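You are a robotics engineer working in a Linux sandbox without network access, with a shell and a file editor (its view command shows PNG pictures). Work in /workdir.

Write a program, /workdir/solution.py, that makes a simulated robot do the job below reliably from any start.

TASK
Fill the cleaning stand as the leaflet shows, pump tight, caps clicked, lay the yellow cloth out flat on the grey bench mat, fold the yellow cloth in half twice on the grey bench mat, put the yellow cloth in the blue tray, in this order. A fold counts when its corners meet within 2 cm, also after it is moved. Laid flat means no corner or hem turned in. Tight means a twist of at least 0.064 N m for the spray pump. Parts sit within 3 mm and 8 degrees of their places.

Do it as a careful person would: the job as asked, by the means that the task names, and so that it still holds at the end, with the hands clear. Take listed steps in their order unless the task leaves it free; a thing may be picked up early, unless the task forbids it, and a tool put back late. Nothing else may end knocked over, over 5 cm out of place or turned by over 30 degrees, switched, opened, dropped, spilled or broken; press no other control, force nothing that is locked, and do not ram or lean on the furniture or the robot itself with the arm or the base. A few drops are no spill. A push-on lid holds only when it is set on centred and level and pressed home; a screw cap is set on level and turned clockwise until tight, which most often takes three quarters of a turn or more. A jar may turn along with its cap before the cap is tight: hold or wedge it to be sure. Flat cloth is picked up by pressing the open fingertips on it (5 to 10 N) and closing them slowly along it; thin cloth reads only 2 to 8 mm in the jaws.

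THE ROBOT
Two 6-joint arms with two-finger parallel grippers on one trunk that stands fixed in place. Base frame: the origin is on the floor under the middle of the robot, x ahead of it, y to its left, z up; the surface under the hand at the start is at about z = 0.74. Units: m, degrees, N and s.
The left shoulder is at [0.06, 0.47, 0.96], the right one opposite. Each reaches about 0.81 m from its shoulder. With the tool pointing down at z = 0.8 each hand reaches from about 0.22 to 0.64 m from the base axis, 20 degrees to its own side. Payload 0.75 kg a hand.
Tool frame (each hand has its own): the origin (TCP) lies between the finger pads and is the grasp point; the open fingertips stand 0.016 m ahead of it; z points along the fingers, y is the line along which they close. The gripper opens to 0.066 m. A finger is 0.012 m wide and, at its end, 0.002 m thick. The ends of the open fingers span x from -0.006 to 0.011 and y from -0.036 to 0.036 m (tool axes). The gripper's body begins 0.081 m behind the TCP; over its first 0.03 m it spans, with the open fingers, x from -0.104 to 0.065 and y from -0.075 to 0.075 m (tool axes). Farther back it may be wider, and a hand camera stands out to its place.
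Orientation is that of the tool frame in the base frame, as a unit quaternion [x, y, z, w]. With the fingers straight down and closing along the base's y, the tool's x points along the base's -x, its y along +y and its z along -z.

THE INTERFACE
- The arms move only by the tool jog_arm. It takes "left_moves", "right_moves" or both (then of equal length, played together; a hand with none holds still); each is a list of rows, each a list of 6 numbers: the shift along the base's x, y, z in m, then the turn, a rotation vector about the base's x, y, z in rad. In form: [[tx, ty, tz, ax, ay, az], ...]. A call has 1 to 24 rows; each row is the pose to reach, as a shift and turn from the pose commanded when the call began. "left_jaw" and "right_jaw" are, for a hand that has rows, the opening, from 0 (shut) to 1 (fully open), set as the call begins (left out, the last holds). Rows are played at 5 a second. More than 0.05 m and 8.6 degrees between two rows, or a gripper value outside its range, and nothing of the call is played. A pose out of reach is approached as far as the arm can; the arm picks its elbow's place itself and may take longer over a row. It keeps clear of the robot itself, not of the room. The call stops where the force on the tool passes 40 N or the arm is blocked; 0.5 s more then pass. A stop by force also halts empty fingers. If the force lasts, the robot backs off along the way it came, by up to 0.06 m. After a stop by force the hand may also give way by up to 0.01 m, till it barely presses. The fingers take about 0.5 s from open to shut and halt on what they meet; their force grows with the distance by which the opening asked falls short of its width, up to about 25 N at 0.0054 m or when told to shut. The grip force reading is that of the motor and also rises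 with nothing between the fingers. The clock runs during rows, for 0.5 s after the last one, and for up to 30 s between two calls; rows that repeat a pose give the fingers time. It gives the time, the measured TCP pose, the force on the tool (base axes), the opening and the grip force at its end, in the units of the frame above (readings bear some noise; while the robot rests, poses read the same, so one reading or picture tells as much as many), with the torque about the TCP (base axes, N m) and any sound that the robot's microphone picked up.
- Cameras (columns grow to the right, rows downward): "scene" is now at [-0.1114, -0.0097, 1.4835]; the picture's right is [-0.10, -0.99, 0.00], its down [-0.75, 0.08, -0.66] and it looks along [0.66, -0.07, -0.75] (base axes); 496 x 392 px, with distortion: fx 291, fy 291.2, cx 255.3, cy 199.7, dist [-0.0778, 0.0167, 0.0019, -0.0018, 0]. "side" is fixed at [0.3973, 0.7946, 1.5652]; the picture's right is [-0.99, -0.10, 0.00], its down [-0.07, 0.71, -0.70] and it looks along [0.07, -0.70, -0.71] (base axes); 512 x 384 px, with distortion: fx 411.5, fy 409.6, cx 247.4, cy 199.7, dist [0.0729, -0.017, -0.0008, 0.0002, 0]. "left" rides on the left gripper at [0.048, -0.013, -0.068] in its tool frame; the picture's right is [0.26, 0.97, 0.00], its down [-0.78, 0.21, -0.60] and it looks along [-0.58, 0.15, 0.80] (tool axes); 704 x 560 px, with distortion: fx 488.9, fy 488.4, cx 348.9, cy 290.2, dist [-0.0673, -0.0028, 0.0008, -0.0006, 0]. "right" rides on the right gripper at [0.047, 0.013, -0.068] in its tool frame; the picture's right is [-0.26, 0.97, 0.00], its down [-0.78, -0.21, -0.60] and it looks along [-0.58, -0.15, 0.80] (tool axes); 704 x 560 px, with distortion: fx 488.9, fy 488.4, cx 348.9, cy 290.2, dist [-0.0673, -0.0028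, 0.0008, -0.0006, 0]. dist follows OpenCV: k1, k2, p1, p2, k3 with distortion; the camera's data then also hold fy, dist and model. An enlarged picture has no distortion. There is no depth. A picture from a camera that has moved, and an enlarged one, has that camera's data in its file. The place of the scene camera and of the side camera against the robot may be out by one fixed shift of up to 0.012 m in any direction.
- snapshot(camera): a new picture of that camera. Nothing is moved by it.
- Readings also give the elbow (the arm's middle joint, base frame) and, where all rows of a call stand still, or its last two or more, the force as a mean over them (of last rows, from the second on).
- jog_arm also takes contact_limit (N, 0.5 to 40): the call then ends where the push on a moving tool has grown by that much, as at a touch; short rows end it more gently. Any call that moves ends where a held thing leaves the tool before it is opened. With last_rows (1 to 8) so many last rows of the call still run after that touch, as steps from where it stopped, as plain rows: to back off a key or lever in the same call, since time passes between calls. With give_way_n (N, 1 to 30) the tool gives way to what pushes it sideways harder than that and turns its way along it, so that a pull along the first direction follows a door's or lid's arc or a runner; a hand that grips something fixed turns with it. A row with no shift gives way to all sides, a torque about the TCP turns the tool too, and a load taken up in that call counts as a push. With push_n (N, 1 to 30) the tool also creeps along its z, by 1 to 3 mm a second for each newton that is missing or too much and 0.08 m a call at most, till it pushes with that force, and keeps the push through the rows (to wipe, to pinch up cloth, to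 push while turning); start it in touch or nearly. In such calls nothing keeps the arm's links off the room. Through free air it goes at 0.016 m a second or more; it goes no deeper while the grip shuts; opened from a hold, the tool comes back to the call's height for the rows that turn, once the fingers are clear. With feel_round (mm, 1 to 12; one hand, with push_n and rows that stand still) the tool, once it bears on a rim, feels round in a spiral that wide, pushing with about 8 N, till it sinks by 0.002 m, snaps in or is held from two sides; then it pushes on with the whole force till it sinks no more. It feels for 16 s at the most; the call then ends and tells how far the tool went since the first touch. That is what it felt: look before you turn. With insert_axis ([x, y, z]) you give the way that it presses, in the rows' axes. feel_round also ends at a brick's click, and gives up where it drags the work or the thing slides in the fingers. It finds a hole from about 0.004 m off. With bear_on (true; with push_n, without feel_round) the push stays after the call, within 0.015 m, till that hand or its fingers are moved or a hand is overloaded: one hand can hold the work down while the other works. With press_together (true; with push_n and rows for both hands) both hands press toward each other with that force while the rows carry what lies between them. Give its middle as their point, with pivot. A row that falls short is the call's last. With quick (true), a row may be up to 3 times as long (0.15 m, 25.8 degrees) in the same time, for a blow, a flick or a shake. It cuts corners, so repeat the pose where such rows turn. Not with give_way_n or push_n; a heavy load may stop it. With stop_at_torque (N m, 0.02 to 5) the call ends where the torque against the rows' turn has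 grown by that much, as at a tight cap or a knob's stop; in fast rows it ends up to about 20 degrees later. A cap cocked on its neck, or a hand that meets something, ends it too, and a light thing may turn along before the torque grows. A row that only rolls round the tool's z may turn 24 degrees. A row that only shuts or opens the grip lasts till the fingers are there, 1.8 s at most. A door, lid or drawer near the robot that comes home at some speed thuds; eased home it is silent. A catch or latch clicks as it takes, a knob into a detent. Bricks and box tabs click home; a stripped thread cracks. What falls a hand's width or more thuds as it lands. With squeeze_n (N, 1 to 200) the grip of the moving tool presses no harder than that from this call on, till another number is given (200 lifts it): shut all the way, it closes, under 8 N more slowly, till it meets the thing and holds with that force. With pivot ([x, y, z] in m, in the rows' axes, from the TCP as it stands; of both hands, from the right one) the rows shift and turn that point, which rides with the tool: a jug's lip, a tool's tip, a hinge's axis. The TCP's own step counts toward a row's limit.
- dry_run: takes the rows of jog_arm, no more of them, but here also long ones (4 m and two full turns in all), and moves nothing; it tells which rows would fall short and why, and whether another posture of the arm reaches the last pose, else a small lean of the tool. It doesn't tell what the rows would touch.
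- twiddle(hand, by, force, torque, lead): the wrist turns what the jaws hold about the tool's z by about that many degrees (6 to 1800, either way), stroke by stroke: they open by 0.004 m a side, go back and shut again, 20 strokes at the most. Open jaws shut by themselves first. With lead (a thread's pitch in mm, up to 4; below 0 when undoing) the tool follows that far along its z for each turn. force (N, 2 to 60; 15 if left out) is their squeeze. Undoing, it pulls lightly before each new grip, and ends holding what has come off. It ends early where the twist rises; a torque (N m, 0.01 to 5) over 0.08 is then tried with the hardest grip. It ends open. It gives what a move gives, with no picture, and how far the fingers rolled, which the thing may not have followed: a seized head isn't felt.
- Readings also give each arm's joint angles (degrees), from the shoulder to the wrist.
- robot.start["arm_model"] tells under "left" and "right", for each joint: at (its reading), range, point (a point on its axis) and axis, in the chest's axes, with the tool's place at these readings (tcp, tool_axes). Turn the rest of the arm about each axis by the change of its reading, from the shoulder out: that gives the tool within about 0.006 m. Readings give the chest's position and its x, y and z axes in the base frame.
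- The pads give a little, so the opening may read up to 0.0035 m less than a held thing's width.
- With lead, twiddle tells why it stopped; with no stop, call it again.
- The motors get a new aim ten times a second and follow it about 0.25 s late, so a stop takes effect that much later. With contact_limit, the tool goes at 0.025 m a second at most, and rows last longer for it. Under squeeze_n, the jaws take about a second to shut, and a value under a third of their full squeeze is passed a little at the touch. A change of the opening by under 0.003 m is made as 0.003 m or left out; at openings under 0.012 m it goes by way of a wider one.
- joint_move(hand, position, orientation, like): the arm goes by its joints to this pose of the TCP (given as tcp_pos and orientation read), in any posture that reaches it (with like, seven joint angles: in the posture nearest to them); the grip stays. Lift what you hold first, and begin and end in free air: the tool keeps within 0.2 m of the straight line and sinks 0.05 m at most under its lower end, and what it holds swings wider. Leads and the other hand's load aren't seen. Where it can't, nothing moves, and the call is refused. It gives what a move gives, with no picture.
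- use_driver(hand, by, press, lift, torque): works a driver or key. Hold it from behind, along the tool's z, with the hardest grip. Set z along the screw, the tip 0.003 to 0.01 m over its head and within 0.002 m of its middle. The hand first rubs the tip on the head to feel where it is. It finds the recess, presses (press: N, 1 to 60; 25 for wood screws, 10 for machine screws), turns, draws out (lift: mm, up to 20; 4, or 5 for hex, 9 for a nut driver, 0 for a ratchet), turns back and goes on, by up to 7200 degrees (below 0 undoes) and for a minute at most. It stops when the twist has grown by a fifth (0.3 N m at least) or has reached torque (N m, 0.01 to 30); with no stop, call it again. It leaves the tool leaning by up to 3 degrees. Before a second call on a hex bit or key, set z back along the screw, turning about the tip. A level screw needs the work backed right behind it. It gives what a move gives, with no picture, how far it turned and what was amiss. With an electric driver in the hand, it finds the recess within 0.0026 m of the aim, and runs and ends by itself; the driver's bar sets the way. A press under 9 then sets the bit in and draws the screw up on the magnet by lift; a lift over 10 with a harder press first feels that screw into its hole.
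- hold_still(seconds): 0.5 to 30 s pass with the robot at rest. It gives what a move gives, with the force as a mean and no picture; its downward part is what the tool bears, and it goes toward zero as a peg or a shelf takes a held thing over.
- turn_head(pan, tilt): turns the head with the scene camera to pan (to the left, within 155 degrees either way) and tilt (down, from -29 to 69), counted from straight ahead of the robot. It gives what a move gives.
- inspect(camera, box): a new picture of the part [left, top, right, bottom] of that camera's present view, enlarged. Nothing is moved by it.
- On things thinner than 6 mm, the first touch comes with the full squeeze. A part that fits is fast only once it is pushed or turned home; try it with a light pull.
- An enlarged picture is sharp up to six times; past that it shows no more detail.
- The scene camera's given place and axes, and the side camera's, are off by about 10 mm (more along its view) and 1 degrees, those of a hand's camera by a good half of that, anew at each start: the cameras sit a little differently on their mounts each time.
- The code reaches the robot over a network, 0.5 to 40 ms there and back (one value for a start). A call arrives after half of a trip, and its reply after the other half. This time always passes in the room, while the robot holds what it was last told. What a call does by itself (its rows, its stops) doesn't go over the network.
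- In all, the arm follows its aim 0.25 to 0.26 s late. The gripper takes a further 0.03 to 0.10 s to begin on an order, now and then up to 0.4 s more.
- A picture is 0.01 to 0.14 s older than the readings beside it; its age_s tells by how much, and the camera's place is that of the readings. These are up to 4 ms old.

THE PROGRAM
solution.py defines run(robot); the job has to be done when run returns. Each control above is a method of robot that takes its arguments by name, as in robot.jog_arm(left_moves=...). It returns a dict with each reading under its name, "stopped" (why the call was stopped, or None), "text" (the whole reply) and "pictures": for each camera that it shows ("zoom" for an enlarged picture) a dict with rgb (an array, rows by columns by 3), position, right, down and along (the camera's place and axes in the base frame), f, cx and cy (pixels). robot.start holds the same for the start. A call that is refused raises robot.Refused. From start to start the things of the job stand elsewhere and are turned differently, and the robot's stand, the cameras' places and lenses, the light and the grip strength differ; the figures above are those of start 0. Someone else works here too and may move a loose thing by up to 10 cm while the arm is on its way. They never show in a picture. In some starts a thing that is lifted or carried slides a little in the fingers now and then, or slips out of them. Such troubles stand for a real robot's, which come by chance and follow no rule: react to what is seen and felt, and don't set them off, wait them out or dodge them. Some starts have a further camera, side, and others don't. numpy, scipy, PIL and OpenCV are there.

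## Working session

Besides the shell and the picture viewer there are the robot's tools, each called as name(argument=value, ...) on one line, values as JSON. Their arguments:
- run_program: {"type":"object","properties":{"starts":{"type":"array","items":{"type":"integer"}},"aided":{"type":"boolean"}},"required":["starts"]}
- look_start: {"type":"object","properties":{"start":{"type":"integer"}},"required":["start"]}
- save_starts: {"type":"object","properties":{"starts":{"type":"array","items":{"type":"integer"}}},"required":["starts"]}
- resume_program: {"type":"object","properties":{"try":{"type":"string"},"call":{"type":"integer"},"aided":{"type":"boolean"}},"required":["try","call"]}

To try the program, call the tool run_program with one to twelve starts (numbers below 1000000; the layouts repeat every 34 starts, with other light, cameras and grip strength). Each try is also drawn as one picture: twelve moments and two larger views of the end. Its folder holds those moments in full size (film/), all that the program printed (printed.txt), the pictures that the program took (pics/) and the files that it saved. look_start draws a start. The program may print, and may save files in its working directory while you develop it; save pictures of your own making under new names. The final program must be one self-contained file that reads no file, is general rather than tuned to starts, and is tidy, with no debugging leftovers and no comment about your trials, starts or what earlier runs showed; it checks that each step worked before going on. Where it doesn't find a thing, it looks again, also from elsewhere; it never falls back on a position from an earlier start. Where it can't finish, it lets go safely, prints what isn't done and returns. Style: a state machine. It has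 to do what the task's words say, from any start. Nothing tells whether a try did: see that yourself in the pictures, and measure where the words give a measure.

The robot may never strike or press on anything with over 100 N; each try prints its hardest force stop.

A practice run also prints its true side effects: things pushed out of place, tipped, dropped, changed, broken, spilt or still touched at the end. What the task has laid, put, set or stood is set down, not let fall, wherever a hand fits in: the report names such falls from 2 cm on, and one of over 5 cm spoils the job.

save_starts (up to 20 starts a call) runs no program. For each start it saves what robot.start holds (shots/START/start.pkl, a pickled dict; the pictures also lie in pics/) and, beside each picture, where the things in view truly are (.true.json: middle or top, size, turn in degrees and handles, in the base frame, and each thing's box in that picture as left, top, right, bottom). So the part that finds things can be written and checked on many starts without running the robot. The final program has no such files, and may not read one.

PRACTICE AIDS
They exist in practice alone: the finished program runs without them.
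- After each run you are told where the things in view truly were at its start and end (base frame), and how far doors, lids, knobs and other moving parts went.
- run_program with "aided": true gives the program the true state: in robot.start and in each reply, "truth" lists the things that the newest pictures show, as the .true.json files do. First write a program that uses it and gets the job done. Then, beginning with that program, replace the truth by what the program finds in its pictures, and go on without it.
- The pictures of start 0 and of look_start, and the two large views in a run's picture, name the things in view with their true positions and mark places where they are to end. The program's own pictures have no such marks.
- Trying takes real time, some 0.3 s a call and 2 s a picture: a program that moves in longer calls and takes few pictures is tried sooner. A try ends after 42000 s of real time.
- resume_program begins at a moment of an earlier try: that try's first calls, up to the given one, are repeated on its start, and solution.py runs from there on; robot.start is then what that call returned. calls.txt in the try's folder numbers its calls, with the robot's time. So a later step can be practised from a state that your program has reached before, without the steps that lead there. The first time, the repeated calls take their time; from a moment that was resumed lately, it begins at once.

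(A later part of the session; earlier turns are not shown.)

```bash
cd /workdir; cat parts/p70_plan.py parts/p72_mover.py parts/p80_outline.py
```

```text
# ---------------------------------------------------------------- planning grips and routes

HOVER = Pose([0.018, 0, -0.06], np.eye(3))
PICKING_GAPS, LEAVING_GAPS = (0.02, 0.008), (0.009,)
LEAST_ROOM, GOOD_ROOM = 0.0005, 0.012


def posture_cost(hand, pose):
    """How awkward the arm's posture is, counted like degrees of lean."""
    q = inverse(hand, pose) / DEG
    return abs(q[5]) / 20 + abs(q[3]) / 8 + max(0, 36 - q[2]) * 0.7 + max(0, q[4] - 105)


def pulled_in(hand, pose):
    """The pose, brought toward the shoulder if the arm falls short of it."""
    inward = unit((SHOULDER[hand] - pose.p) * [1, 1, 0])
    for shift in np.arange(0, 0.15, 0.005):
        if inverse(hand, pose.shifted(inward * shift))[2] > 20 * DEG:
            break
    return pose.shifted(inward * shift)


class Stance:
    """A tool pose round a part, with the gap that the open fingers leave, and what it costs."""

    def __init__(self, cost, tool=None, gap=0.0):
        self.cost, self.tool, self.gap = cost, tool, gap


class Transfer:
    """A way to take a part from one pose to another."""

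    def __init__(self, cost, hand, grip, pick, place):
        self.cost, self.hand, self.grip, self.pick, self.place = cost + pick.cost + place.cost, hand, grip, pick, place


def grips_between(name, start, end, mounting):
    """The grips, with their costs, that may serve to take a part from one pose to the other."""
    part, upright = PARTS[name], [abs(pose.R[2, 2]) > 0.7 for pose in (start, end)]
    if all(upright):
        leans = [(abs(lean) * (1 if lean >= 0 else 1.5), lean) for lean in range(-40, 41, 5)]
    elif any(upright):
        leans = [(abs(size - 46) + 12 * (lean > 0), lean) for size in range(38, 71, 8) for lean in (-size, size)]
    else:
        leans = [(abs(size - 90), lean) for size in (66, 90, 110) for lean in (-size, size)]
    grips = []
    for k, (height, ahead) in enumerate(part.grips[:1 if mounting else None]):
        if not all(upright):
            ahead = max(ahead, 0.018 - part.shape.radius_at(height))
        grips += [(cost + 15 * k, Grip(name, lean * DEG, height, ahead)) for cost, lean in leans]
    return sorted(grips, key=lambda pair: pair[0])


class Planner:
    """Finds grips and routes that the arms can reach and that keep clear of the things."""

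    def __init__(self, bench):
        self.bench = bench

    def stance(self, hand, grip, pose, gaps, rise, worst=np.inf, base=None):
        """The best stance round the axis of a part at that pose, which has to go up or down by rise there."""
        if abs(pose.R[2, 2]) > 0.7:
            rolls = [(0, roll) for roll in np.arange(0, 360, 12) * DEG]
        else:
            upward = bearing(pose.R.T @ UP * np.sign(-grip.held.R[2, 0]))
            rolls = [(abs(off) * 0.7, upward + off * DEG) for off in (-30, -15, 0, 15, 30)]
        tools = [(cost, pose * Pose(np.zeros(3), rot_z(roll)) * grip.held.inverse()) for cost, roll in rolls]
        tools = [(cost + posture_cost(hand, tool), tool) for cost, tool in tools if tool.R[2, 2] < -0.3 and all(
            within_reach(hand, near) for near in (tool, tool.shifted(UP * rise), tool * HOVER))]
        best, ignore = Stance(worst), [grip.name, base]
        for (cost, tool), gap in itertools.product(sorted(tools, key=lambda pair: pair[0]), gaps):
            cost += (gaps[0] - gap) / MM
            if cost < best.cost:
                room = GOOD_ROOM
                for near in (tool, tool.toward(tool * HOVER, 0.4), tool * HOVER, tool.shifted(UP * rise)):
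                    room = room if room < LEAST_ROOM else min(room, self.bench.arm_room(hand, near, grip.opening(gap), ignore))
                cost += 30 * (1 - room / GOOD_ROOM) + 40 * (room < 0.003)
                if room >= LEAST_ROOM and cost < best.cost:
                    best = Stance(cost, tool, gap)
        return best

    def transfer(self, name, start, end, rise, worst=np.inf):
        """The best single transfer of a part between two poses, or None; it has a rise where it is mounted."""
        best, base = None, MOUNTS[name][0] if rise and MOUNTS[name][0] in PARTS else None
        for (cost, grip), hand in itertools.product(grips_between(name, start, end, rise > 0), HANDS):
            limit = (best.cost if best else worst) - cost
            if limit > 0:
                place = self.stance(hand, grip, end, LEAVING_GAPS, rise + 0.025, limit, base)
                pick = place.tool and self.stance(hand, grip, start, PICKING_GAPS, 0.03, limit - place.cost)
                if pick and pick.tool:
                    best = Transfer(cost, hand, grip, pick, place)
        return best

    def free_spots(self, name):
        """Roomy places on the mat that both hands reach, the nearest to the stand first."""
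        bench = self.bench
        cells = CELLS[::8, ::8][ndimage.binary_erosion(bench.mat & (bench.heap == 0), iterations=10)[::8, ::8]]
        cells = cells[(bench.room(cells + UP * 0.02, [name]) > 0.055) & (cells[:, 0] > 0.27)]
        far = np.max([length((cells - SHOULDER[hand])[:, :2]) for hand in HANDS], 0)
        return cells[np.argsort(far + 0.3 * length(cells - bench.things["stand"].pose.p))]

    def relay(self, name, start, end, rise):
        """The first of two transfers by way of a free spot on the mat, or None."""
        rest, best = PARTS[name].rests[0 if name != "dust brush" else 1], None
        for spot in self.free_spots(name)[:40:4]:
            for yaw in rest.yaws[::4]:
                between = Pose(spot, rot_z(yaw)) * rest.pose
                second = self.transfer(name, between, end, rise, best.cost if best else np.inf)
                first = second and self.transfer(name, start, between, 0, best.cost - second.cost if best else np.inf)
                if first:
                    first.cost += second.cost
                    best = first
            if best and best.cost < 70:
                break
        return best

    def route(self, hand, start, goal, width, load=None, step=0.04):
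        """Poses that go up as far as is needed, across, and down to the goal; load is the grip on a part."""
        cargo = load.held.world(load.part.skin) if load else np.zeros((0, 3))
        ignore, lowest = [load.name] if load else [], np.r_[cargo, finger_skin(width)]

        def room(pose):
            own = self.bench.arm_room(hand, pose, width, ignore)
            return min(own, self.bench.room(pose.world(cargo), ignore).min(), pose.world(cargo)[:, 2].min() - TABLE) if load else own

        at_ends = [min(room(pose), 0.016) - 0.003 for pose in (start, goal)]
        for level in np.arange(0.02, 0.3, 0.02):
            tops = [pulled_in(hand, pose.shifted(UP * max(0, TABLE + level - pose.world(lowest)[:, 2].min())))
                    for pose in (start, goal)]
            if any(room(pose) < least for end, top, least in zip((start, goal), tops, at_ends)
                   for pose in straight(hand, end, top, 0.015)):
                continue
            for way in (straight, by_joints):
                probes = way(hand, *tops, 0.015)
                if all(within_reach(hand, pose, 10 * DEG) for pose in probes) and all(
                        room(pose) > min(0.016, *(least + 0.4 * length(pose.p - end.p) for end, least in zip((start, goal), at_ends)))
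                        for pose in probes):
                    legs = [straight(hand, start, tops[0], 0.03), way(hand, *tops, step), straight(hand, tops[1], goal, 0.03)]
                    return [leg for leg, (a, b) in zip(legs, ((start, tops[0]), tops, (tops[1], goal)))
                            if leg is legs[1] or length(a.p - b.p) > 0.002]
        raise Trouble(f"the {hand} hand finds no clear route")


class Mover:
    """Takes the hands through free air."""

    def __init__(self, bench):
        self.bench, self.cell, self.planner = bench, bench.cell, Planner(bench)

    def travel(self, goals, width=None, load=None):
        """Go to a pose for each hand, on a clear route; load is the grip on a part that comes along."""
        arms, paths = self.cell.arms, {}
        for hand, goal in goals.items():
            legs = self.planner.route(hand, arms[hand].pose, goal, max(arms[hand].width, width or 0), load)
            paths[hand] = [pose for leg in legs for pose in leg + leg[-1:]][:-1]
        self.cell.follow(paths, None if width is None else dict.fromkeys(goals, width))
        for hand, goal in goals.items():
            if length(arms[hand].pose.p - goal.p) > 0.009:
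                self.cell.anchor(hand, goal)
            if length(arms[hand].pose.p - goal.p) > 0.014:
                raise Trouble(f"the {hand} hand falls short")

    def park(self, hands=HANDS):
        away = {hand: PARKED[hand] for hand in hands if length(self.cell.arms[hand].pose.p - PARKED[hand].p) > 0.03}
        if away:
            self.travel(away)

    def withdraw(self, hand):
        """Take an empty hand up and away, from wherever it has come to a stop."""
        arm = self.cell.arms[hand]
        if length(arm.pose.p - PARKED[hand].p) > 0.03:
            high = pulled_in(hand, (arm.pose * HOVER).shifted(UP * max(0, TABLE + 0.15 - arm.pose.p[2])))
            self.cell.play({hand: arm.aims_along(straight(hand, arm.pose, arm.pose * HOVER, 0.012)
                                                 + straight(hand, arm.pose * HOVER, high, 0.025))})
            self.cell.anchor(hand, high)
            try:
                self.park([hand])
            except Trouble:
                self.cell.anchor(hand, PARKED[hand])


# ---------------------------------------------------------------- seeing the cloth

CLOTH_SIDE, CLOTH_TOP = 0.30, TABLE + 0.003
OUTLINE_STEP = 0.002


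def cloth_mask(view):
    """The pixels of the largest yellow patch."""
    redness, blueness, bright = np.moveaxis(tones(view), -1, 0)
    yellow = (blueness < -0.4) & (redness > -0.15) & (redness < 0.1 - 0.22 * blueness) & (bright > -1.8)
    yellow = cv2.morphologyEx(yellow.astype(np.uint8), cv2.MORPH_OPEN, np.ones((3, 3)))
    count, labels, stats, _ = cv2.connectedComponentsWithStats(yellow)
    if count < 2 or stats[1:, cv2.CC_STAT_AREA].max() < 300:
        raise Trouble("the cloth is not in sight")
    return ndimage.binary_fill_holes(labels == 1 + stats[1:, cv2.CC_STAT_AREA].argmax())


class Corner:
    """A corner of the cloth's outline: where it is, the ways along its two edges, and how like a sewn corner it is."""

    def __init__(self, points, index):
        self.index, self.place = index, points[index]
        near, far = (points.take(index + np.array([steps, -steps]), 0, mode="wrap") for steps in (5, 22))
        self.edges = unit(far - near)
        self.inward = unit(self.edges.sum(0))
        self.tip_angle, self.angle = angle_between(*(near - self.place)), angle_between(*(far - self.place))
        self.quality = ramp(self.tip_angle, 140 * DEG, 100 * DEG) * ramp(self.angle, 135 * DEG, 100 * DEG)


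class Outline:
    """The cloth's outline on the table, anticlockwise, as one picture shows it."""

    def __init__(self, view, height=CLOTH_TOP):
        self.view, self.mask = view, cloth_mask(view)
        pixels = max(cv2.findContours(self.mask.astype(np.uint8), cv2.RETR_EXTERNAL, cv2.CHAIN_APPROX_NONE)[0], key=len)[:, 0]
        self.whole = view.shows(pixels, 2).all()
        points = view.on_level(ndimage.gaussian_filter1d(pixels.astype(float), 1.2, 0, mode="wrap"), height)
        area = np.cross(points, np.roll(points, -1, 0))[:, 2].sum() / 2
        points, self.area = points[::int(np.sign(area))], abs(area)
        run = np.r_[0, np.cumsum(length(np.diff(points, axis=0)))]
        self.points = np.array([np.interp(np.arange(0, run[-1], OUTLINE_STEP), run, axis) for axis in points.T]).T
        self.middle = (self.points.min(0) + self.points.max(0)) / 2
        bend = sum(self.bends(steps) for steps in (4, 8, 14)) / 3
        peaks = np.flatnonzero((bend == ndimage.maximum_filter1d(bend, 25, mode="wrap")) & (bend > 35 * DEG))
        self.corners = [Corner(self.points, index) for index in peaks]

    def bends(self, steps):
        """How far the outline turns left at each point, taken over so many steps either way."""
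        before, after = self.points - np.roll(self.points, steps, 0), np.roll(self.points, -steps, 0) - self.points
        return np.arctan2(np.cross(before, after)[:, 2], (before * after).sum(1))

    def run_between(self, first, second):
        """The length of the outline from one corner on to the other."""
        return (second.index - first.index) % len(self.points) * OUTLINE_STEP
```

```bash
cd /workdir; cat parts/p75_stand.py
```

```text
# ---------------------------------------------------------------- filling the stand

CLICK_FORCES = (9, 15, 21, 27, 33, 39)
COLLAR_GRIP = 0.0645, 0.011, 0.001
THREAD_LEAD, THREAD_TRAVEL, STROKE_STEP = 0.002, 0.007, 8 * DEG
NUDGES = np.array([[0, 0, 0], [0, 0, 0], [1, 1, 0], [-1, -1, 0], [1, -1, 0], [-1, 1, 0]]) * MM


def seat_of(name, base):
    return base.pose * Pose(np.r_[HOLES.get(name, (0, 0))[:2], MOUNTS[name][1]] * MM, np.eye(3))


def entry_of(name):
    return (MOUNTS[name][2] - MOUNTS[name][1]) * MM


def wobble(shift, rise, tilt):
    return twists(np.diag([shift, shift, rise]), np.eye(3)[:2] * tilt)


class Fitter(Mover):
    """Picks the parts up and mounts them."""

    def __init__(self, bench):
        super().__init__(bench)
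        self.hand, self.load, self.origin = "left", None, None

    @property
    def arm(self):
        return self.cell.arms[self.hand]

    def use(self, hand):
        self.park(set(HANDS) - {hand})
        self.hand = hand

    def glide(self, *legs):
        """Go straight from pose to pose; each leg is a pose and the length of the rows that lead to it."""
        starts = [self.arm.pose] + [pose for pose, _ in legs]
        self.cell.follow({self.hand: [pose for start, (end, step) in zip(starts, legs)
                                      for pose in straight(self.hand, start, end, step)]})

    def plan(self, name):
        """The next transfer of a part, and whether it leads to the part's seat."""
        start, end = self.bench.things[name].pose, seat_of(name, self.bench.things[MOUNTS[name][0]])
        end = Pose(end.p, np.eye(3))
        direct = self.planner.transfer(name, start, end, entry_of(name))
        if direct and direct.cost < 90:
            return direct, True
        relay = self.planner.relay(name, start, end, entry_of(name))
        if not direct and not relay:
            raise Trouble(f"no grip on the {name} is within reach")
        return (relay, False) if relay and (not direct or relay.cost < direct.cost) else (direct, True)

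    def hover_over(self, grip, tool, gap):
        """Go near a part with open fingers, and look whether and exactly where it is; returns the tool pose to suit."""
        name = grip.name
        thing = self.bench.things[name]
        before = thing.pose
        self.travel({self.hand: tool * HOVER}, grip.opening(gap))
        views, others = [self.cell.view(self.hand)], self.bench.others(name)
        found = Thing(thing.shape, before)
        if name in self.bench.mounted:
            edges = fit_edges(found, views, wobble(1.5 * MM, 1.5 * MM, 2 * DEG), others)
        else:
            edges = home_in(found, views, others)
        note("  hover", name, edges, before.offset_to(found.pose)[:3] * 1e3)
        if edges < (0.35 if name in self.bench.mounted else 0.52):
            self.bench.forget(name)
            raise Trouble(f"the {name} is not where it was")
        thing.pose = found.pose
        tool = (found.pose * before.inverse() * tool if is_lying(thing)
                else tool.shifted(found.point(grip.height) - before.world(UP * grip.height)))
        if self.bench.arm_room(self.hand, tool, self.arm.width, [name, MOUNTS[name][0]][:1 + (MOUNTS[name][0] in PARTS)]) < -MM:
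            raise Trouble(f"the {name} needs another grip")
        return tool

    def reach_round(self, grip, tool):
        """Bring the open fingers round a part."""
        self.glide((tool.toward(tool * HOVER, 0.25), 0.025), (tool, 0.008))
        note("  at", self.arm.pose.offset_to(tool)[:3] * 1e3)
        if length(self.arm.pose.p - tool.p) > 0.007:
            raise Trouble(f"the fingers did not get round the {grip.name}")

    def close_on(self, grip, squeeze):
        opening = self.arm.width
        self.cell.grip({self.hand: 0}, 2, squeeze_n=squeeze)
        note("  width", self.arm.width * 1e3, grip.width * 1e3)
        if not 0.65 * grip.width < self.arm.width < grip.width + 0.004:
            self.let_go(opening)
            raise Trouble(f"the fingers did not close on the {grip.name}")

    def pick(self, transfer):
        grip = transfer.grip
        self.use(transfer.hand)
        self.reach_round(grip, self.hover_over(grip, transfer.pick.tool, transfer.pick.gap))
        self.close_on(grip, grip.part.squeeze)
        part = self.bench.things.pop(grip.name)
        axis = self.arm.pose.R.T @ part.pose.R[:, 2] * [1, 0, 1]
        middle = self.arm.pose.local(part.point(grip.height)) * [1, 0, 1]
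        grip.held = Pose(middle - unit(axis) * grip.height, turn_between(grip.held.R[:, 2], axis) @ grip.held.R)
        self.load, self.origin = grip, self.arm.pose
        self.glide((self.arm.pose.shifted(UP * 0.03), 0.012))
        self.check_hold()

    def check_hold(self):
        grip = self.load
        if self.arm.width < grip.width * 0.4:
            self.load = None
            raise Trouble(f"the {grip.name} has slipped out of the fingers")

    def carry(self, goal):
        self.travel({self.hand: goal}, load=self.load)
        self.check_hold()

    def let_go(self, width):
        """Open the fingers and draw them back."""
        self.cell.grip({self.hand: width}, squeeze_n=200)
        self.load = None
        clear = self.arm.pose * HOVER
        self.glide((self.arm.pose.toward(clear, 0.3), 0.01), (clear, 0.025))
        if not self.arm.anchored:
            self.cell.anchor(self.hand, clear)

    def set_down(self, tool, place):
        """Put the load down at a place on the bench, with the tool about at that pose."""
        grip = self.load
        self.carry(tool.shifted(UP * 0.028))
        self.refit_load([self.cell.view(self.hand)])
        self.glide((self.tool_for(place).shifted(-UP * 0.002), 0.007))
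        self.let_go(grip.opening(0.012))
        self.bench.things[grip.name] = Thing(grip.part.shape, place)
        if home_in(self.bench.things[grip.name], [self.cell.view(self.hand)], self.bench.others(grip.name)) < 0.45:
            self.bench.forget(grip.name)
            raise Trouble(f"the {grip.name} did not stay where it was put")

    def tool_for(self, place):
        """The tool pose, turned as little as may be, that holds the load's axis on that of the place."""
        held, tool = self.load.held, self.arm.pose
        R = turn_between(tool.R @ held.R[:, 2], place.R[:, 2]) @ tool.R
        return Pose(place.p - R @ held.p, R)

    def refit_load(self, views):
        """Find how the part sits in the fingers now."""
        grip, held, tool, others = self.load, self.load.held, self.arm.pose, self.bench.others()
        thing, pivot = Thing(grip.part.shape, tool * held), tool.R @ held.R[:, 2] * grip.height
        x, y, z = tool.R.T
        freedom = twists([x * 1.5 * MM, y * 0.5 * MM, z * 1.5 * MM], [y * 2.5 * DEG, x * 0.7 * DEG, z * 0.7 * DEG], pivot)
        edges = fit_edges(thing, views, freedom, others)
        if edges < 0.6:
            other = Thing(thing.shape, tool * held)
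            for step in (2.0, 1.0):
                steps = np.arange(-6, 7)[:, None] * step
                take_best(other, views, grid_of(twists(steps * x * MM), twists(steps * z * MM),
                                                twists(turns=steps * y * 2 * DEG, about=pivot)), others, step * MM)
            edges, thing = max((edges, thing), (fit_edges(other, views, freedom, others) - 0.03, other), key=lambda pair: pair[0])
        note("  in hand", edges, (tool.inverse() * thing.pose).p * 1e3 - held.p * 1e3,
             angle_between(thing.pose.R[:, 2], tool.R @ held.R[:, 2]) / DEG)
        grip.held = tool.inverse() * thing.pose

    def sight_seat(self):
        """Look at the held part and its seat together; returns the seat as the hand's camera has it."""
        bench, name = self.bench, self.load.name
        base_name = MOUNTS[name][0]
        base = bench.things[base_name]
        rim = seat_of(name, base).p + UP * entry_of(name)
        views = [self.cell.view(self.hand), self.cell.view("scene", rim + UP * 0.02, 0.07)]
        others = bench.others(base_name) + [Thing(PARTS[name].shape, self.arm.pose * self.load.held)]
        if base_name != "stand":
            note("  base", fit_edges(base, views, wobble(0.7 * MM, 0.5 * MM, 1 * DEG), others))
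        near = Thing(base.shape, base.pose)
        e1 = fit_edges(near, views[:1], twists(np.diag([1.5, 1.5, 0.5]) * MM), others)
        far = Thing(base.shape, near.pose)
        e2 = fit_edges(far, views[1:], twists(views[1].pose.R.T[:2] * 2 * MM), others)
        note("  sight", e1, e2, (near.pose.p - base.pose.p) * 1e3, (far.pose.p - near.pose.p) * 1e3)
        views[1].pose = views[1].pose.shifted(near.pose.p - far.pose.p)
        self.refit_load(views)
        return seat_of(name, near)

    def insert(self):
        """Lower the load into its seat; where it lands on the rim, lift it, look and try again."""
        entry = entry_of(self.load.name)
        caught = max(entry - 0.008, 0)
        self.cell.heard = ""
        for nudge in NUDGES:
            seat = self.sight_seat()
            goal = self.tool_for(Pose(seat.p + nudge, np.eye(3)))
            self.glide((goal.shifted(UP * (entry + 0.006)), 0.008), (goal.shifted(UP * caught), 0.004))
            note("  caught", goal.shifted(UP * caught).offset_to(self.arm.pose)[:3] * 1e3)
            if self.arm.pose.p[2] < goal.p[2] + caught + 0.005:
                self.glide((goal.shifted(-UP * 0.0015), 0.005))
                note("  in", goal.offset_to(self.arm.pose)[:3] * 1e3)
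                if self.arm.pose.p[2] < goal.p[2] + 0.005:
                    return seat
            self.glide((goal.shifted(UP * (entry + 0.012)), 0.008))
            self.check_hold()
        raise Trouble(f"the {self.load.name} does not go into its place")

    def press_home(self, name):
        """Press on the cap with the shut fingertips, harder and harder, till it clicks; returns whether it did."""
        cap, R = self.bench.things[name], self.arm.pose.R
        tips = np.concatenate(finger_pieces(0)[:2]) @ R.T
        weights = np.exp((tips[:, 2].min() - tips[:, 2]) / (0.7 * MM))
        touch = Pose(cap.point(cap.shape.height) - weights @ tips / weights.sum(), R)
        self.travel({self.hand: touch.shifted(UP * 0.025)}, 0)
        self.cell.heard = ""
        self.glide((touch.shifted(UP * 0.008), 0.008), (touch.shifted(-UP * 0.001), 0.003))
        rest = self.arm.aim
        for force in CLICK_FORCES:
            if "snap" not in self.cell.heard and self.arm.anchored and self.arm.force[2] < 33:
                self.cell.play({self.hand: [rest + self.arm.pushing(-UP * force)] * 2})
                note("  press", force, (self.arm.pose.p - touch.p) * 1e3, self.arm.force)
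        self.glide((self.arm.pose.shifted(UP * 0.02), 0.008))
        self.let_go(0.04)
        return "snap" in self.cell.heard

    def sight_mounted(self, name, seat):
        """The part, as the cameras see it on or about its seat, and the share of its edges that show."""
        views = [self.cell.view(self.hand), self.cell.view("scene", seat.p + UP * 0.04, 0.07)]
        thing, others, axis = Thing(PARTS[name].shape, seat), self.bench.others(name), seat.R[:, 2]
        take_best(thing, views, twists(np.outer(np.arange(-8 if name == "spray pump" else -2, 9) * MM, axis)), others)
        edges = fit_edges(thing, views, wobble(1 * MM, 1.5 * MM, 2.5 * DEG), others)
        if edges < 0.55:
            other, leans = Thing(thing.shape, seat), np.arange(-24, 25, 4)[:, None] * DEG
            take_best(other, views, grid_of(twists(np.outer(np.arange(0, 26, 3) * MM, axis)),
                                            *(twists(turns=leans * way, about=axis * 0.012) for way in np.eye(3)[:2])),
                      others, 2 * MM)
            rival = fit_edges(other, views, wobble(2 * MM, 2 * MM, 3 * DEG), others)
            if rival > edges + 0.08:
                return other, rival
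        return thing, edges

    def check_mount(self, name, seat):
        """Look whether the part sits in its place; if it leans or stands proud there, note how."""
        thing, edges = self.sight_mounted(name, seat)
        off = thing.pose.p - seat.p
        note("  mounted", name, edges, off * 1e3, angle_between(thing.pose.R[:, 2], UP) / DEG)
        if edges < 0.4:
            self.bench.forget(name)
            raise Trouble(f"the {name} is not in its place")
        self.bench.things[name] = thing
        if length(off[:2]) > 0.004 or off[2] > 0.005 or angle_between(thing.pose.R[:, 2], UP) > 7 * DEG:
            self.bench.mounted.discard(name)
            raise Trouble(f"the {name} does not sit right")
        if name in HOLES:
            thing.pose.p[2] = seat.p[2]
        self.bench.mounted.add(name)

    def screwing_stroke(self):
        """A grip on the pump's collar from above, and the longest clockwise run of tool poses that is clear."""
        pump, best = self.bench.things["spray pump"], (0, None, None)
        for lean in (0, 6, 12, 18):
            grip = Grip("spray pump", lean * DEG, *COLLAR_GRIP)
            tools = [Pose(pump.point(grip.height) - UP * grip.height, rot_z(-yaw)) * grip.held.inverse()
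                     for yaw in np.arange(0, 2 * np.pi, STROKE_STEP)]
            clear = [all(within_reach("left", pose) and self.bench.arm_room(
                "left", pose, grip.opening(0.014), ["spray pump", "spray bottle"]) > 0.003 for pose in (tool, tool * HOVER))
                for tool in tools]
            for fits, run in itertools.groupby(zip(clear * 2, tools * 2), key=lambda pair: pair[0]):
                run = [tool for _, tool in run]
                if fits and len(run) - lean > best[0]:
                    best = len(run) - lean, grip, run
        if not best[1]:
            raise Trouble("the hand has no room to turn the pump")
        return best[1:]

    def twist(self, tools, down, aside, torque):
        """Turn the held pump through these poses, with the bottle wedged in its hole; returns why it stopped."""
        arm = self.arm
        side = np.cross(unit(at_height(tools[0].p - SHOULDER[self.hand], 0)), UP) * (aside > 0)
        brace = arm.aim - inverse(self.hand, tools[0]) + arm.pushing(side * aside - UP * down)
        aims = [inverse(self.hand, tool.shifted(side * 0.006)) + brace for tool in tools]
        self.cell.play({self.hand: aims[:1] * 2})
        return self.cell.play({self.hand: aims[1:]}, **({"stop_at_torque": torque} if torque else {}))
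```

```bash
cd /workdir; cat dev/e5.py dev/e_common.py dev/harness.py dev/mk.py dev/dv.py dev/t_surv.py
```

```text
exec(open('/workdir/dev/e_common.py').read())
def mount(c,b,F,name):
    while True:
        tr,direct=F.plan(name)
        note('PLAN',name,tr.hand,direct,'cost %.0f'%tr.cost,'tilt',[round(angle_between(p.R[:,2],-UP)/DEG) for p in (tr.pick.tool,tr.place.tool)])
        mid=tr.place.tool*tr.grip.held; F.pick(tr)
        if direct: break
        F.set_down(tr.place.tool,mid)
    F.carry(tr.place.tool.shifted(UP*(entry_of(name)+0.025)))
    seat=F.insert()
    F.let_go(tr.grip.opening(0.009))
    try:
        F.check_mount(name,seat)
        if 'cap' in name and 'snap' not in c.heard: note('CLICK',F.press_home(name)); F.check_mount(name,seat)
    finally: note('  TRUTH',tru(name),tru(MOUNTS[name][0])); save(b)
VAR=[(14,0,15,0.1),(6,4,15,0.1),(10,3,20,0.08),(3,6,12,0.12)]
def screw(c,b,F):
    name='spray pump'; F.use('left'); base=b.things['spray bottle']; arm=F.arm
    press,wedge,squeeze,torque=VAR[S%4]; note('VARIANT press,wedge,squeeze,torque',press,wedge,squeeze,torque)
    def state(tag):
        T=TAP.last['left_wrist_torque']; Fo=arm.force; lag=(arm.aim-arm.q)[5]/DEG
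        c.view('scene',base.point(0.06),0.07); p,bo=TAP.truth[name],TAP.truth['spray bottle']
        note('  turn',tag,'q5 %.0f lag %.2f'%(arm.q[5]/DEG,lag),'Tz',T[2],'F',Fo,'pump',p['yaw'],'bottle',bo['yaw'],'rel',(p['yaw']-bo['yaw']+180)%360-180,'z',p['foot_top_z'],bo['foot_top_z'][0],'tilt',bo['tilt'],'err',(arm.pose.p-tools[0].p)*1e3)
    def approach():
        g,tools=F.screwing_stroke(); note('STROKE',len(tools)*8,'lean',angle_between(tools[0].R[:,2],-UP)/DEG)
        first=F.hover_over(g,tools[0],0.014); F.reach_round(g,first); return g,[t.shifted(first.p-tools[0].p) for t in tools]
    g,tools=approach(); state('begin')
    for stroke in range(6):
        F.close_on(g,squeeze)
        for k in range(0,len(tools)-1,14):
            if k: arm.aim=rest+inverse('left',tools[k])-inverse('left',tools[0]); keep=1
            else: rest=arm.aim.copy()
            if not k:
                side=np.cross(unit(at_height(tools[0].p-SHOULDER['left'],0)),UP)*(wedge>0)
                brace=arm.aim-inverse('left',tools[0])+arm.pushing(side*wedge-UP*press); aims=[inverse('left',t.shifted(side*0.006))+brace for t in tools]
                c.play({'left':aims[:1]*2}); state('braced')
            else: arm.aim=aims[k]
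            st=c.play({'left':aims[k+1:k+15]},stop_at_torque=torque); state(k)
            if st: break
        if st: break
        tools=[t.shifted(-UP*THREAD_LEAD*len(tools)*8/360) for t in tools]
        F.glide((tools[-1],0.01)); c.grip({'left':g.opening(0.014)}); c.follow({'left':tools[::-1]})
        c.follow({'left':[tools[0].shifted(UP*0.004),tools[0].shifted(UP*0.004),tools[0]]})
    F.let_go(0.036); F.check_mount(name,seat_of(name,base)); save(b); state('after')
    if S<50: return
    g,tools=approach()
    for k,(sq,w) in enumerate(((10,5),(15,7),(200,10))):
        T=tools[k*8:k*8+9]; F.glide((T[0],0.01)); F.close_on(g,sq); note('OVERDO',sq,w)
        for j in range(0,8,4):
            if j: c.play({'left':aims[5:]})
            else:
                side=np.cross(unit(at_height(T[0].p-SHOULDER['left'],0)),UP); brace=arm.aim-inverse('left',T[0])+arm.pushing(side*w-UP*8); aims=[inverse('left',t.shifted(side*0.006))+brace for t in T]
                c.play({'left':aims[:1]*2+aims[:5]})
            state('over')
        F.glide((T[-1],0.01)); c.grip({'left':g.opening(0.014)})
    F.let_go(0.036); F.check_mount(name,seat_of(name,base)); save(b)
def exp(robot):
    c,b=begin(robot); F=Fitter(b)
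    for name in MOUNTS:
        if 'dust' in name: continue
        for attempt in range(2):
            if name not in b.things or MOUNTS[name][0] not in b.mounted|{'stand'}: break
            try:
                if name not in b.mounted: mount(c,b,F,name)
                if name=='spray pump': screw(c,b,F)
                break
            except Trouble as t:
                note('TROUBLE',t)
                if F.load: F.let_go(0.06)
                F.withdraw(F.hand); b.refresh()
                if name in b.mounted or name not in b.things: break
    F.park()
import os
S=int(os.getcwd().split('start')[-1])
def rep(c,h,tag='',goal=None):
    a=c.arms[h]; m=(goal or a.pose).offset_to(a.pose)
    note(tag,'p',a.pose.p*1e3,'err',m[:3]*1e3,m[3:]/DEG,'lag',(a.aim-a.q)/DEG,'F',TAP.last.get(h+'_contact_force'),'T',TAP.last.get(h+'_wrist_torque'),'w',a.width)
def begin(robot):
    c=Cell(robot); b=Bench(c)
    for h in HANDS: c.anchor(h,PARKED[h])
    b.survey(); v=c.calibration.values
    note('cal',v[:6]/DEG,v[6:9]/MM,v[12:18]/DEG,v[18:21]/MM,v[24:27]/MM,v[27:]/DEG)
    pickle.dump(v,open('cal.pkl','wb')); save(b)
    for n,t in b.things.items():
        if n in robot.truth and n in PARTS: note('found',n,(t.point(t.shape.height/2)-robot.truth[n]['centre'])*1e3)
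    note('missing',set(PARTS)-set(b.things))
    return c,b
def save(b):
    os.makedirs('state',exist_ok=True)
    pickle.dump(dict(things={n:(t.pose.p,t.pose.R) for n,t in b.things.items()},mounted=b.mounted,mat=b.mat,heap=b.heap,cal=b.cell.calibration.values),open('state/%04d.pkl'%TAP.n,'wb'))
def shape_of(n): return PARTS[n].shape if n in PARTS else FIXTURES[n][0] if n in FIXTURES else POST if n=='post' else LEAFLET
def restore(b,f):
    d=pickle.load(open(f,'rb')); b.things={n:Thing(shape_of(n),Pose(*v)) for n,v in d['things'].items()}; b.mounted=d['mounted']; b.mat=d['mat']; b.heap=d['heap']
    if b.cell: b.cell.calibration.values[:]=d['cal']
def tru(n):
    t=TAP.truth.get(n); return t and (t['centre'],t['tilt'],t['yaw'],t['foot_top_z'])
"""Dev wrapper: logs calls and notes; used as solution.py's helper."""
import pickle,time,re,os,sys,traceback
import numpy as np
np.set_printoptions(precision=2,suppress=True,linewidth=220)
class Tap:
    def __init__(s,robot):
        s.r=robot; s.Refused=robot.Refused; s.start=robot.start; s.n=0; s.t=0; s.f=open('log.pkl','wb'); s.txt=open('notes.txt','w'); s.truth={}; s.t0=time.time(); s.npic=0; s.tag=''
        s.keep('start',{},robot.start)
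    def keep(s,name,k,r):
        for t in r.get('truth',[]): s.truth[t['name']]=t
        s.t=r.get('t',s.t); s.last=r
        e={a:b for a,b in r.items() if a!='pictures'}; e['pics']={c:{a:b for a,b in p.items() if a!='rgb'} for c,p in r['pictures'].items()}; e['n']=s.n; e['args']=k
        if name!='start':
            import cv2
            for c,p in r['pictures'].items():
                os.makedirs('img',exist_ok=True); cv2.imwrite('img/%04d.png'%s.n,p['rgb'][...,::-1],[cv2.IMWRITE_PNG_COMPRESSION,1])
        pickle.dump((name,e),s.f); s.f.flush()
        extra=[l for l in r.get('text','').split('\n') if not re.match(r"(t:|left[_ ]|right[_ ]|chest |head pan|taken|[\d.]+ times|truth)",l) and l.strip()]
        if name!='start' and (extra or r.get('stopped')): s.note('  <',name,r.get('stopped') or '','|',' / '.join(extra)[:300])
    def __getattr__(s,name):
        def f(**k):
            try: r=getattr(s.r,name)(**k)
            except s.Refused as e: s.note('  < REFUSED',name,e); raise
            s.n+=1; s.keep(name,k,r); return r
        return f
    def note(s,*w): print('[%d %.0fs]'%(s.n,s.t),*w,file=s.txt,flush=True)
    def end(s): s.note('END wall %.0f cpu %.0f'%(time.time()-s.t0,time.process_time()))
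def read_log(run):
    f=open(run+'/log.pkl','rb'); L=[]
    while True:
        try: L.append(pickle.load(f))
        except Exception: return L
"""mk.py exp.py -> solution.py = parts + experiment (which defines exp(robot))"""
import sys,build
src=build.source().replace('def run(robot)','def run_job(robot)')
src+='\n\nimport sys,traceback,pickle,time\nsys.path.insert(0,"/workdir/dev")\nfrom harness import Tap\ncv2.setNumThreads(1)\n'+open(sys.argv[1]).read()+'''
def run(robot):
    global note,TAP
    TAP=Tap(robot); note=TAP.note
    try: exp(TAP)
    except Exception: note(traceback.format_exc())
    TAP.end()
'''
open('/workdir/solution.py','w').write(src); compile(src,'solution.py','exec')
"""offline helpers: views from a run's log"""
import build,pickle,cv2,numpy as np
from harness import read_log
from mont import mont
sol=build.load(); globals().update({k:v for k,v in sol.__dict__.items() if not k.startswith('__')})
class Run:
    def __init__(s,name,cal=None):
        s.dir='/workdir/runs/'+name; s.L=read_log(s.dir); s.cal=Calibration(); s.cal.values=pickle.load(open(cal or s.dir+'/cal.pkl','rb'))
        s.q=[]; q={}; s.T=[]; T={}; s.w=[]; w={}
        for n,e in s.L:
            for h in HANDS:
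                if h+'_tcp_pos' in e: q[h]=read_joints(h,e); w[h]=e[h+'_grip_width']
            for t in e.get('truth',[]): T[t['name']]=t
            s.q.append(dict(q)); s.T.append(dict(T)); s.w.append(dict(w))
    def tool(s,n,h): return forward(h,s.q[n][h]+s.cal.offsets(h))
    def view(s,n):
        e=s.L[n][1]; cam=e['args']['camera']; p=dict(list(e['pics'].values())[0]); p['rgb']=np.ascontiguousarray(cv2.imread(s.dir+'/img/%04d.png'%n)[...,::-1])
        bs=given_pose(p) if cam=='scene' else s.q[n][cam]; return View(p,cam,bs,s.cal.camera_pose(cam,bs))
    def shots(s): return [n for n,(name,e) in enumerate(s.L) if name in('snapshot','inspect')]
def draw(im,v,pts,col=(0,0,255),closed=False,k=1):
    cv2.polylines(im,[np.rint(((v.project(np.asarray(pts))+0.5)*k-0.5)*16).astype(np.int32)],closed,col,1,cv2.LINE_AA,4)
def bgr(v,k=1,g=1):
    im=np.ascontiguousarray((255*(v.rgb[...,::-1]/255)**g).astype(np.uint8)); return im if k==1 else cv2.resize(im,None,fx=k,fy=k,interpolation=cv2.INTER_CUBIC)
def masked(R,n):
    v=R.view(n); P=[]
    for h in HANDS:
        p=arm_pieces(h,R.q[n][h]+R.cal.offsets(h),R.w[n][h]); P+=p[:6] if h==v.camera else p
    hide_pieces(v,P); return v
def dots(im,v,th,col=(0,0,255),k=1,others=()):
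    for p in (v.project(th.edges(v,others)[0])+0.5)*k-0.5: cv2.circle(im,tuple(np.rint(p*16).astype(int)),10,col,-1,cv2.LINE_AA,4)

def shape_of(n): return PARTS[n].shape if n in PARTS else FIXTURES[n][0] if n in FIXTURES else POST if n=='post' else LEAFLET
def restored(f):
    b=Bench(None); d=pickle.load(open(f,'rb')); b.things={n:Thing(shape_of(n),Pose(*v)) for n,v in d['things'].items()}; b.mounted=d['mounted']; b.mat=d['mat']; b.heap=d['heap']; return b
"""replay the part search on the survey pictures of earlier runs"""
from dv import *
import glob,sys,time,os
np.set_printoptions(precision=1,suppress=True,linewidth=200)
def survey_views(R):
    k=next(n for n,(name,e) in enumerate(R.L) if n>20 and name not in('snapshot','inspect') and R.L[n-1][0]=='inspect' and R.L[n-2][0]=='inspect')
    return [masked(R,n) for n in R.shots() if n<k][1:],k
if __name__=='__main__':
  names=sys.argv[1].split(',') if sys.argv[1]!='all' else list(PARTS)
  for d in sys.argv[2:]:
    d=os.path.basename(d)
    if not os.path.exists('/workdir/runs/'+d+'/cal.pkl'): continue
    R=Run(d); b=restored(sorted(glob.glob(R.dir+'/state/*'))[0]); views,k=survey_views(R); T=R.T[k-1]; out=d+' '
    for n in list(PARTS)[list(PARTS).index(names[0]):]: b.things.pop(n,None)
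    for n in names:
        t0=time.time(); ok=b.locate(n,views)
        out+='| %s '%n[-5:]+(str((b.things[n].point(PARTS[n].shape.height/2)-T[n]['centre'])*1e3) if ok else 'MISSING')+' %.1fs '%(time.time()-t0)
    print(out,flush=True)
```

```bash
cd /workdir/dev; ls ../runs/012_start8 ../runs/012_start8/img; cat ../runs/012_start8/notes.txt | head; python3 - <<'E'
from mont import mont
import glob
import subprocess
fs=sorted(glob.glob('/workdir/runs/012_start8/img/*.png'))
print(fs)
E
cat mont.py; sed -n 1,240p ../parts/p50_shapes.py
```

```text
../runs/012_start8:
calls.txt
film
film.png
img
log.pkl
notes.txt
pics
printed.txt
solution.py

../runs/012_start8/img:
0004.png
0005.png
0006.png
0008.png
0009.png
0011.png
0012.png
0014.png
0015.png
0017.png
0018.png
0020.png
0021.png
0023.png
0024.png
0025.png
[25 24s] Traceback (most recent call last):
  File "solution.py", line 2055, in run
    try: exp(TAP)
         ~~~^^^^^
  File "solution.py", line 2036, in exp
    c,b=begin(robot); F=Fitter(b)
        ~~~~~^^^^^^^
  File "<string>", line 9, in begin
  File "solution.py", line 1368, in survey
    raise Trouble(f"the {name} is not in sight")
['/workdir/runs/012_start8/img/0004.png', '/workdir/runs/012_start8/img/0005.png', '/workdir/runs/012_start8/img/0006.png', '/workdir/runs/012_start8/img/0008.png', '/workdir/runs/012_start8/img/0009.png', '/workdir/runs/012_start8/img/0011.png', '/workdir/runs/012_start8/img/0012.png', '/workdir/runs/012_start8/img/0014.png', '/workdir/runs/012_start8/img/0015.png', '/workdir/runs/012_start8/img/0017.png', '/workdir/runs/012_start8/img/0018.png', '/workdir/runs/012_start8/img/0020.png', '/workdir/runs/012_start8/img/0021.png', '/workdir/runs/012_start8/img/0023.png', '/workdir/runs/012_start8/img/0024.png', '/workdir/runs/012_start8/img/0025.png']
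import sys, cv2, numpy as np
def mont(ims, cols, w=None, labels=None):
    if w is None: w=ims[0].shape[1]
    h=int(max(i.shape[0]*w/i.shape[1] for i in ims))
    rows=(len(ims)+cols-1)//cols
    M=np.zeros((rows*h,cols*w,3),np.uint8)
    for k,i in enumerate(ims):
        hh=int(i.shape[0]*w/i.shape[1])
        j=cv2.resize(i,(w,hh),interpolation=cv2.INTER_AREA if w<i.shape[1] else cv2.INTER_CUBIC)
        if labels: cv2.putText(j,str(labels[k]),(4,16),0,0.5,(0,0,255),1,cv2.LINE_AA)
        M[k//cols*h:k//cols*h+hh,k%cols*w:k%cols*w+w]=j
    return M
if __name__=='__main__':
    out=sys.argv[1]; cols=int(sys.argv[2]); w=int(sys.argv[3]); fs=sys.argv[4:]
    cv2.imwrite(out,mont([cv2.imread(f) for f in fs],cols,w,[f[-26:-4] for f in fs]))
# ---------------------------------------------------------------- shapes and their edges

def ring(centre, radius, spacing):
    """Points and tangents of a level circle."""
    a = np.linspace(0, 2 * np.pi, max(14, int(2 * np.pi * radius / spacing)), endpoint=False)
    out = np.c_[np.cos(a), np.sin(a), 0 * a]
    return centre + radius * out, np.cross(UP, out)


def line(start, end, spacing):
    count = max(1, int(round(length(end - start) / spacing)))
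    return start + np.outer((np.arange(count) + 0.5) / count, end - start), np.tile(unit(end - start), (count, 1))


def joined(curves):
    return tuple(np.concatenate(part) for part in zip(*curves))


class Turned:
    """A round thing, given in mm as (radius, height) from foot to top, with circles marked on it."""

    def __init__(self, profile, marks=(), spacing=2.0):
        profile = np.array(profile, float) * MM
        self.profile = np.r_[[[0, profile[0, 1]]], profile, [[0, profile[-1, 1]]]]
        self.marks = np.reshape(marks, (-1, 2)) * MM
        self.spacing = spacing * MM
        self.radius, self.height = profile.max(0)
        steps = unit(np.diff(self.profile, axis=0))
        self.normals = np.c_[steps[:, 1], -steps[:, 0]]

    def radius_at(self, z):
        r, heights = self.profile[1:-1].T
        return np.interp(z, heights + 1e-7 * np.arange(len(r)), r, left=-1, right=-1)

    def skin(self):
        heights = np.linspace(1e-4, self.height - 1e-4, int(self.height / 0.012) + 2)
        return np.concatenate([ring(UP * z, self.radius_at(z), 1)[0] for z in heights])

    def distance(self, points):
        """Roughly how far points, in the thing's own axes, lie outside it."""
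        r, z = np.hypot(points[..., 0], points[..., 1]), points[..., 2]
        rough = np.hypot(np.maximum(r - self.radius, 0), z - np.clip(z, 0, self.height))
        near = rough < 0.025
        if near.any():
            flat, start, step = np.c_[r[near], z[near]][:, None], self.profile[:-1], np.diff(self.profile, axis=0)
            share = np.clip(((flat - start) * step).sum(-1) / (step * step).sum(-1), 0, 1)
            outside = np.where(r[near] < self.radius_at(z[near]), -1, 1)
            rough[near] = length(flat - start - share[..., None] * step).min(-1) * outside
        return rough

    def hides(self, points, eye):
        """Which points lie behind the thing as seen from the eye."""
        rays = unit(eye - points)
        middle = np.einsum("ij,ij->i", [0, 0, self.height / 2] - points, rays)
        steps = np.linspace(-1, 1, 60) * np.hypot(self.height / 2, self.radius) + middle[:, None]
        probe = points[:, None] + rays[:, None] * np.maximum(steps, 0.001)[..., None]
        return (np.hypot(probe[..., 0], probe[..., 1]) < self.radius_at(probe[..., 2]) - 0.25 * MM).any(1)

    def edges(self, eye):
        """Points and tangents of the outline and the creases that show from the eye."""
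        curves, reach = [], np.hypot(eye[0], eye[1])

        def facing(points, k):
            return np.einsum("ij,ij->i", unit(points * [1, 1, 0]) * self.normals[k, 0] + UP * self.normals[k, 1],
                             eye - points) > 0

        for k, ((r0, z0), (r1, z1), (out, up)) in enumerate(zip(self.profile, self.profile[1:], self.normals)):
            if abs(out * r0 - up * (eye[2] - z0)) < out * reach:
                side = np.arccos((out * r0 - up * (eye[2] - z0)) / (out * reach))
                for way in (heading(bearing(eye) + side), heading(bearing(eye) - side)):
                    curves.append(line(way * r0 + UP * z0, way * r1 + UP * z1, self.spacing))
            if k:
                points, tangents = ring(UP * z0, r0, self.spacing)
                below, above = facing(points, k - 1), facing(points, k)
                shown = below | above if self.normals[k - 1] @ self.normals[k] < 0.5 else below ^ above
                curves.append((points[shown], tangents[shown]))
        points, tangents = joined(curves + [ring(UP * z, r, self.spacing) for r, z in self.marks])
        shown = ~self.hides(points, eye)
        return points[shown], tangents[shown]


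class Slab:
    """A box with rounded upright corners that stands on its origin, with chamfered holes in its top; in mm."""

    CHAMFER = 1.0 * MM

    def __init__(self, size, corner, holes=(), spacing=3.0):
        self.size, self.corner, self.spacing = np.array(size, float) * MM, corner * MM, spacing * MM
        self.holes = np.reshape(holes, (-1, 3)) * MM
        self.radius, self.height = length(self.size[:2]) / 2, self.size[2]

    def distance(self, points):
        beyond = np.abs(points - UP * self.height / 2) - self.size / 2
        return length(np.maximum(beyond, 0)) + np.minimum(beyond.max(-1), 0)

    def hides(self, points, eye):
        rays = eye - points + 1e-9
        ends = (np.array([-1, 1])[:, None, None] * (self.size / 2 - MM) + UP * self.height / 2 - points) / rays
        return np.maximum(ends.min(0).max(1), 0) < np.minimum(ends.max(0).min(1), 1)

    def edges(self, eye):
        curves = []
        for x, y, radius in self.holes:
            points, tangents = ring([x, y, self.height - self.CHAMFER], radius, self.spacing / 2)
            lip = (np.cross(tangents, UP) + UP) * self.CHAMFER
            behind_lip = np.einsum("ij,ij->i", eye - points, np.cross(tangents, lip)) > 0
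            curves.append((points + lip * behind_lip[:, None], tangents))
        for k in range(4):
            out, along = heading(k * np.pi / 2), heading((k + 1) * np.pi / 2)
            middle, half = out * self.size / 2, along * (self.size / 2 - self.corner)
            for z in (self.height, 0) if (eye - middle) @ out > 0 else (self.height,):
                curves.append(line(middle - half + UP * z, middle + half + UP * z, self.spacing))
        return joined(curves)


class Thing:
    """A shape at a pose."""

    def __init__(self, shape, pose):
        self.shape, self.pose = shape, pose

    def point(self, height):
        return self.pose.world(UP * height)

    def distance(self, points):
        return self.shape.distance(self.pose.local(points))

    def edges(self, view, others=()):
        """The points of its edges that this view shows, and the edges' normals in the picture."""
        points, tangents = self.shape.edges(self.pose.local(view.pose.p))
        points, tangents = self.pose.world(points), tangents @ self.pose.R.T
        pixels = view.project(points)
        shown = view.shows(pixels, 4)
        shown[shown] = ~self.covered(points[shown], view, others)
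        along = unit(view.project(points + tangents * 0.1 * MM) - pixels)
        return points[shown], along[shown, ::-1] * [1, -1]

    def covered(self, points, view, others):
        """Which of these points of it the other things hide."""
        covered = np.zeros(len(points), bool)
        for other in others:
            if other is not self and len(points) and other.in_line_with(self, view.pose.p):
                covered |= other.shape.hides(other.pose.local(points), other.pose.local(view.pose.p))
        return covered

    def in_line_with(self, other, eye):
        spans = [(thing.point(thing.shape.height / 2) - eye, np.hypot(thing.shape.radius, thing.shape.height / 2))
                 for thing in (self, other)]
        return angle_between(spans[0][0], spans[1][0]) < sum(size / length(way) for way, size in spans)


def gradients(view, blur):
    """The picture's slopes along its columns and rows, in units of its own grain."""
    if ("slopes", blur) not in view.cache:
        tone = cv2.GaussianBlur(np.sqrt(view.rgb.astype(np.float32) + 12), (0, 0), blur)
        slopes = [cv2.Sobel(tone, cv2.CV_32F, *order, ksize=1) for order in ((1, 0), (0, 1))]
        grain = 2.5 * np.median(length(slopes[0][::5, ::5])) + 0.25 / blur
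        view.cache["slopes", blur] = [(slope / grain) for slope in slopes]
    return view.cache["slopes", blur]


def edge_strength(view, pixels, normals, blur):
    """How clearly an edge with the given normal runs through each pixel; pixels are (points, tries, 2)."""
    dx, dy = (sample(slope, pixels) for slope in gradients(view, blur))
    nx, ny = normals[:, 0, None, None], normals[:, 1, None, None]
    return np.maximum(length(dx * nx + dy * ny) - 0.7 * length(dx * ny - dy * nx), 0)


def twists(shifts=(), turns=(), about=np.zeros(3)):
    """The ways a thing may have moved, each of one standard error; about is taken from its origin."""
    return np.array([np.r_[shift, 0, 0, 0] for shift in shifts] + [np.r_[np.cross(about, w), w] for w in turns])


def twisted(pose, twist):
    return Pose(pose.p + twist[:3], turn(twist[3:]) @ pose.R)


def take_best(thing, views, tries, others=(), coarse=1.0 * MM):
    """Give the thing that one of these twists at which its edges show best; returns how well they do."""
    total, count = np.zeros(len(tries)), 8
    for view in views:
        points, normals = thing.edges(view, others)
        if len(points) > 5:
            points, normals = (part[::1 + len(points) // 130] for part in (points, normals))
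            blur = 1.0 if coarse < 1.6 * view.pixel_size(thing.pose.p) else 2.5
            turns = Rotation.from_rotvec(tries[:, 3:]).as_matrix()
            moved = np.einsum("tij,nj->nti", turns, points - thing.pose.p) + thing.pose.p + tries[:, :3]
            total += np.tanh(edge_strength(view, view.project(moved), normals, blur) / 2).sum(0)
            count += len(points)
    thing.pose = twisted(thing.pose, tries[total.argmax()])
    return total.max() / count


def fit_edges(thing, views, freedom, others=(), reaches=(3, 1.8, 1.2, 0.9)):
    """Move the thing within its freedom till its edges lie on those in the views.

    Returns the share of its edges that the views bear out.
    """
    start, amounts = thing.pose, np.zeros(len(freedom))
    for reach in np.array(reaches) * MM:
        rows, misses, weights, borne = [np.zeros((0, len(freedom)))], [[]], [[]], 0
        for view in views:
            points, normals = thing.edges(view, others)
            if len(points) < 6:
                continue
            size, pixels = view.pixel_size(points.mean(0)), view.project(points)
            steps = np.linspace(-1, 1, 21) * max(reach / size, 2.5)
            strength = edge_strength(view, pixels[:, None] + steps[:, None] * normals[:, None], normals, 1.0)
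            left, here, right = strength[:, :-2], strength[:, 1:-1], strength[:, 2:]
            peaks = np.where((here >= left) & (here >= right), here, 0)
            pick = np.arange(len(points)), (np.sqrt(peaks) * (1 - 0.6 * (steps[1:-1] / steps[-1]) ** 2)).argmax(1)
            shift = 0.5 * (right - left)[pick] / np.maximum((2 * here - left - right)[pick], 1e-6)
            found = (steps[1:-1][pick[1]] + np.clip(shift, -0.5, 0.5) * (steps[1] - steps[0])) * size
            moves = freedom[:, None, :3] + np.cross(freedom[:, None, 3:], points - thing.pose.p)
            rows.append(np.einsum("knc,nc->nk", view.project(points + moves * 1e-3) - pixels, normals) * size / 1e-3)
            misses.append(found)
            weights.append(np.tanh(peaks[pick] / 2) ** 2 / (0.4 * MM + 1.5 * size) ** 2)
            borne += np.sum((peaks[pick] > 0.8) & (np.abs(found) < 0.45 * MM + 0.7 * size))
        rows, misses, weights = np.concatenate(rows), np.concatenate(misses), np.concatenate(weights)
        step = np.zeros(len(freedom))
        for _ in range(5):
            weighted = rows.T * weights / (1 + ((misses - rows @ step) / (reach / 3)) ** 2)
            step = np.linalg.solve(weighted @ rows + np.eye(len(freedom)), weighted @ misses - amounts)
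        amounts += step
        thing.pose = twisted(start, amounts @ freedom)
    return borne / (len(misses) + 8)


def grid_of(*axes):
    """All sums of one twist from each list."""
    return np.array([sum(choice) for choice in itertools.product(*axes)])


def level_search(reach, step):
    steps = np.arange(-reach, reach + step / 2, step)[:, None]
    return grid_of(steps * np.eye(6)[0], steps * np.eye(6)[1])
```

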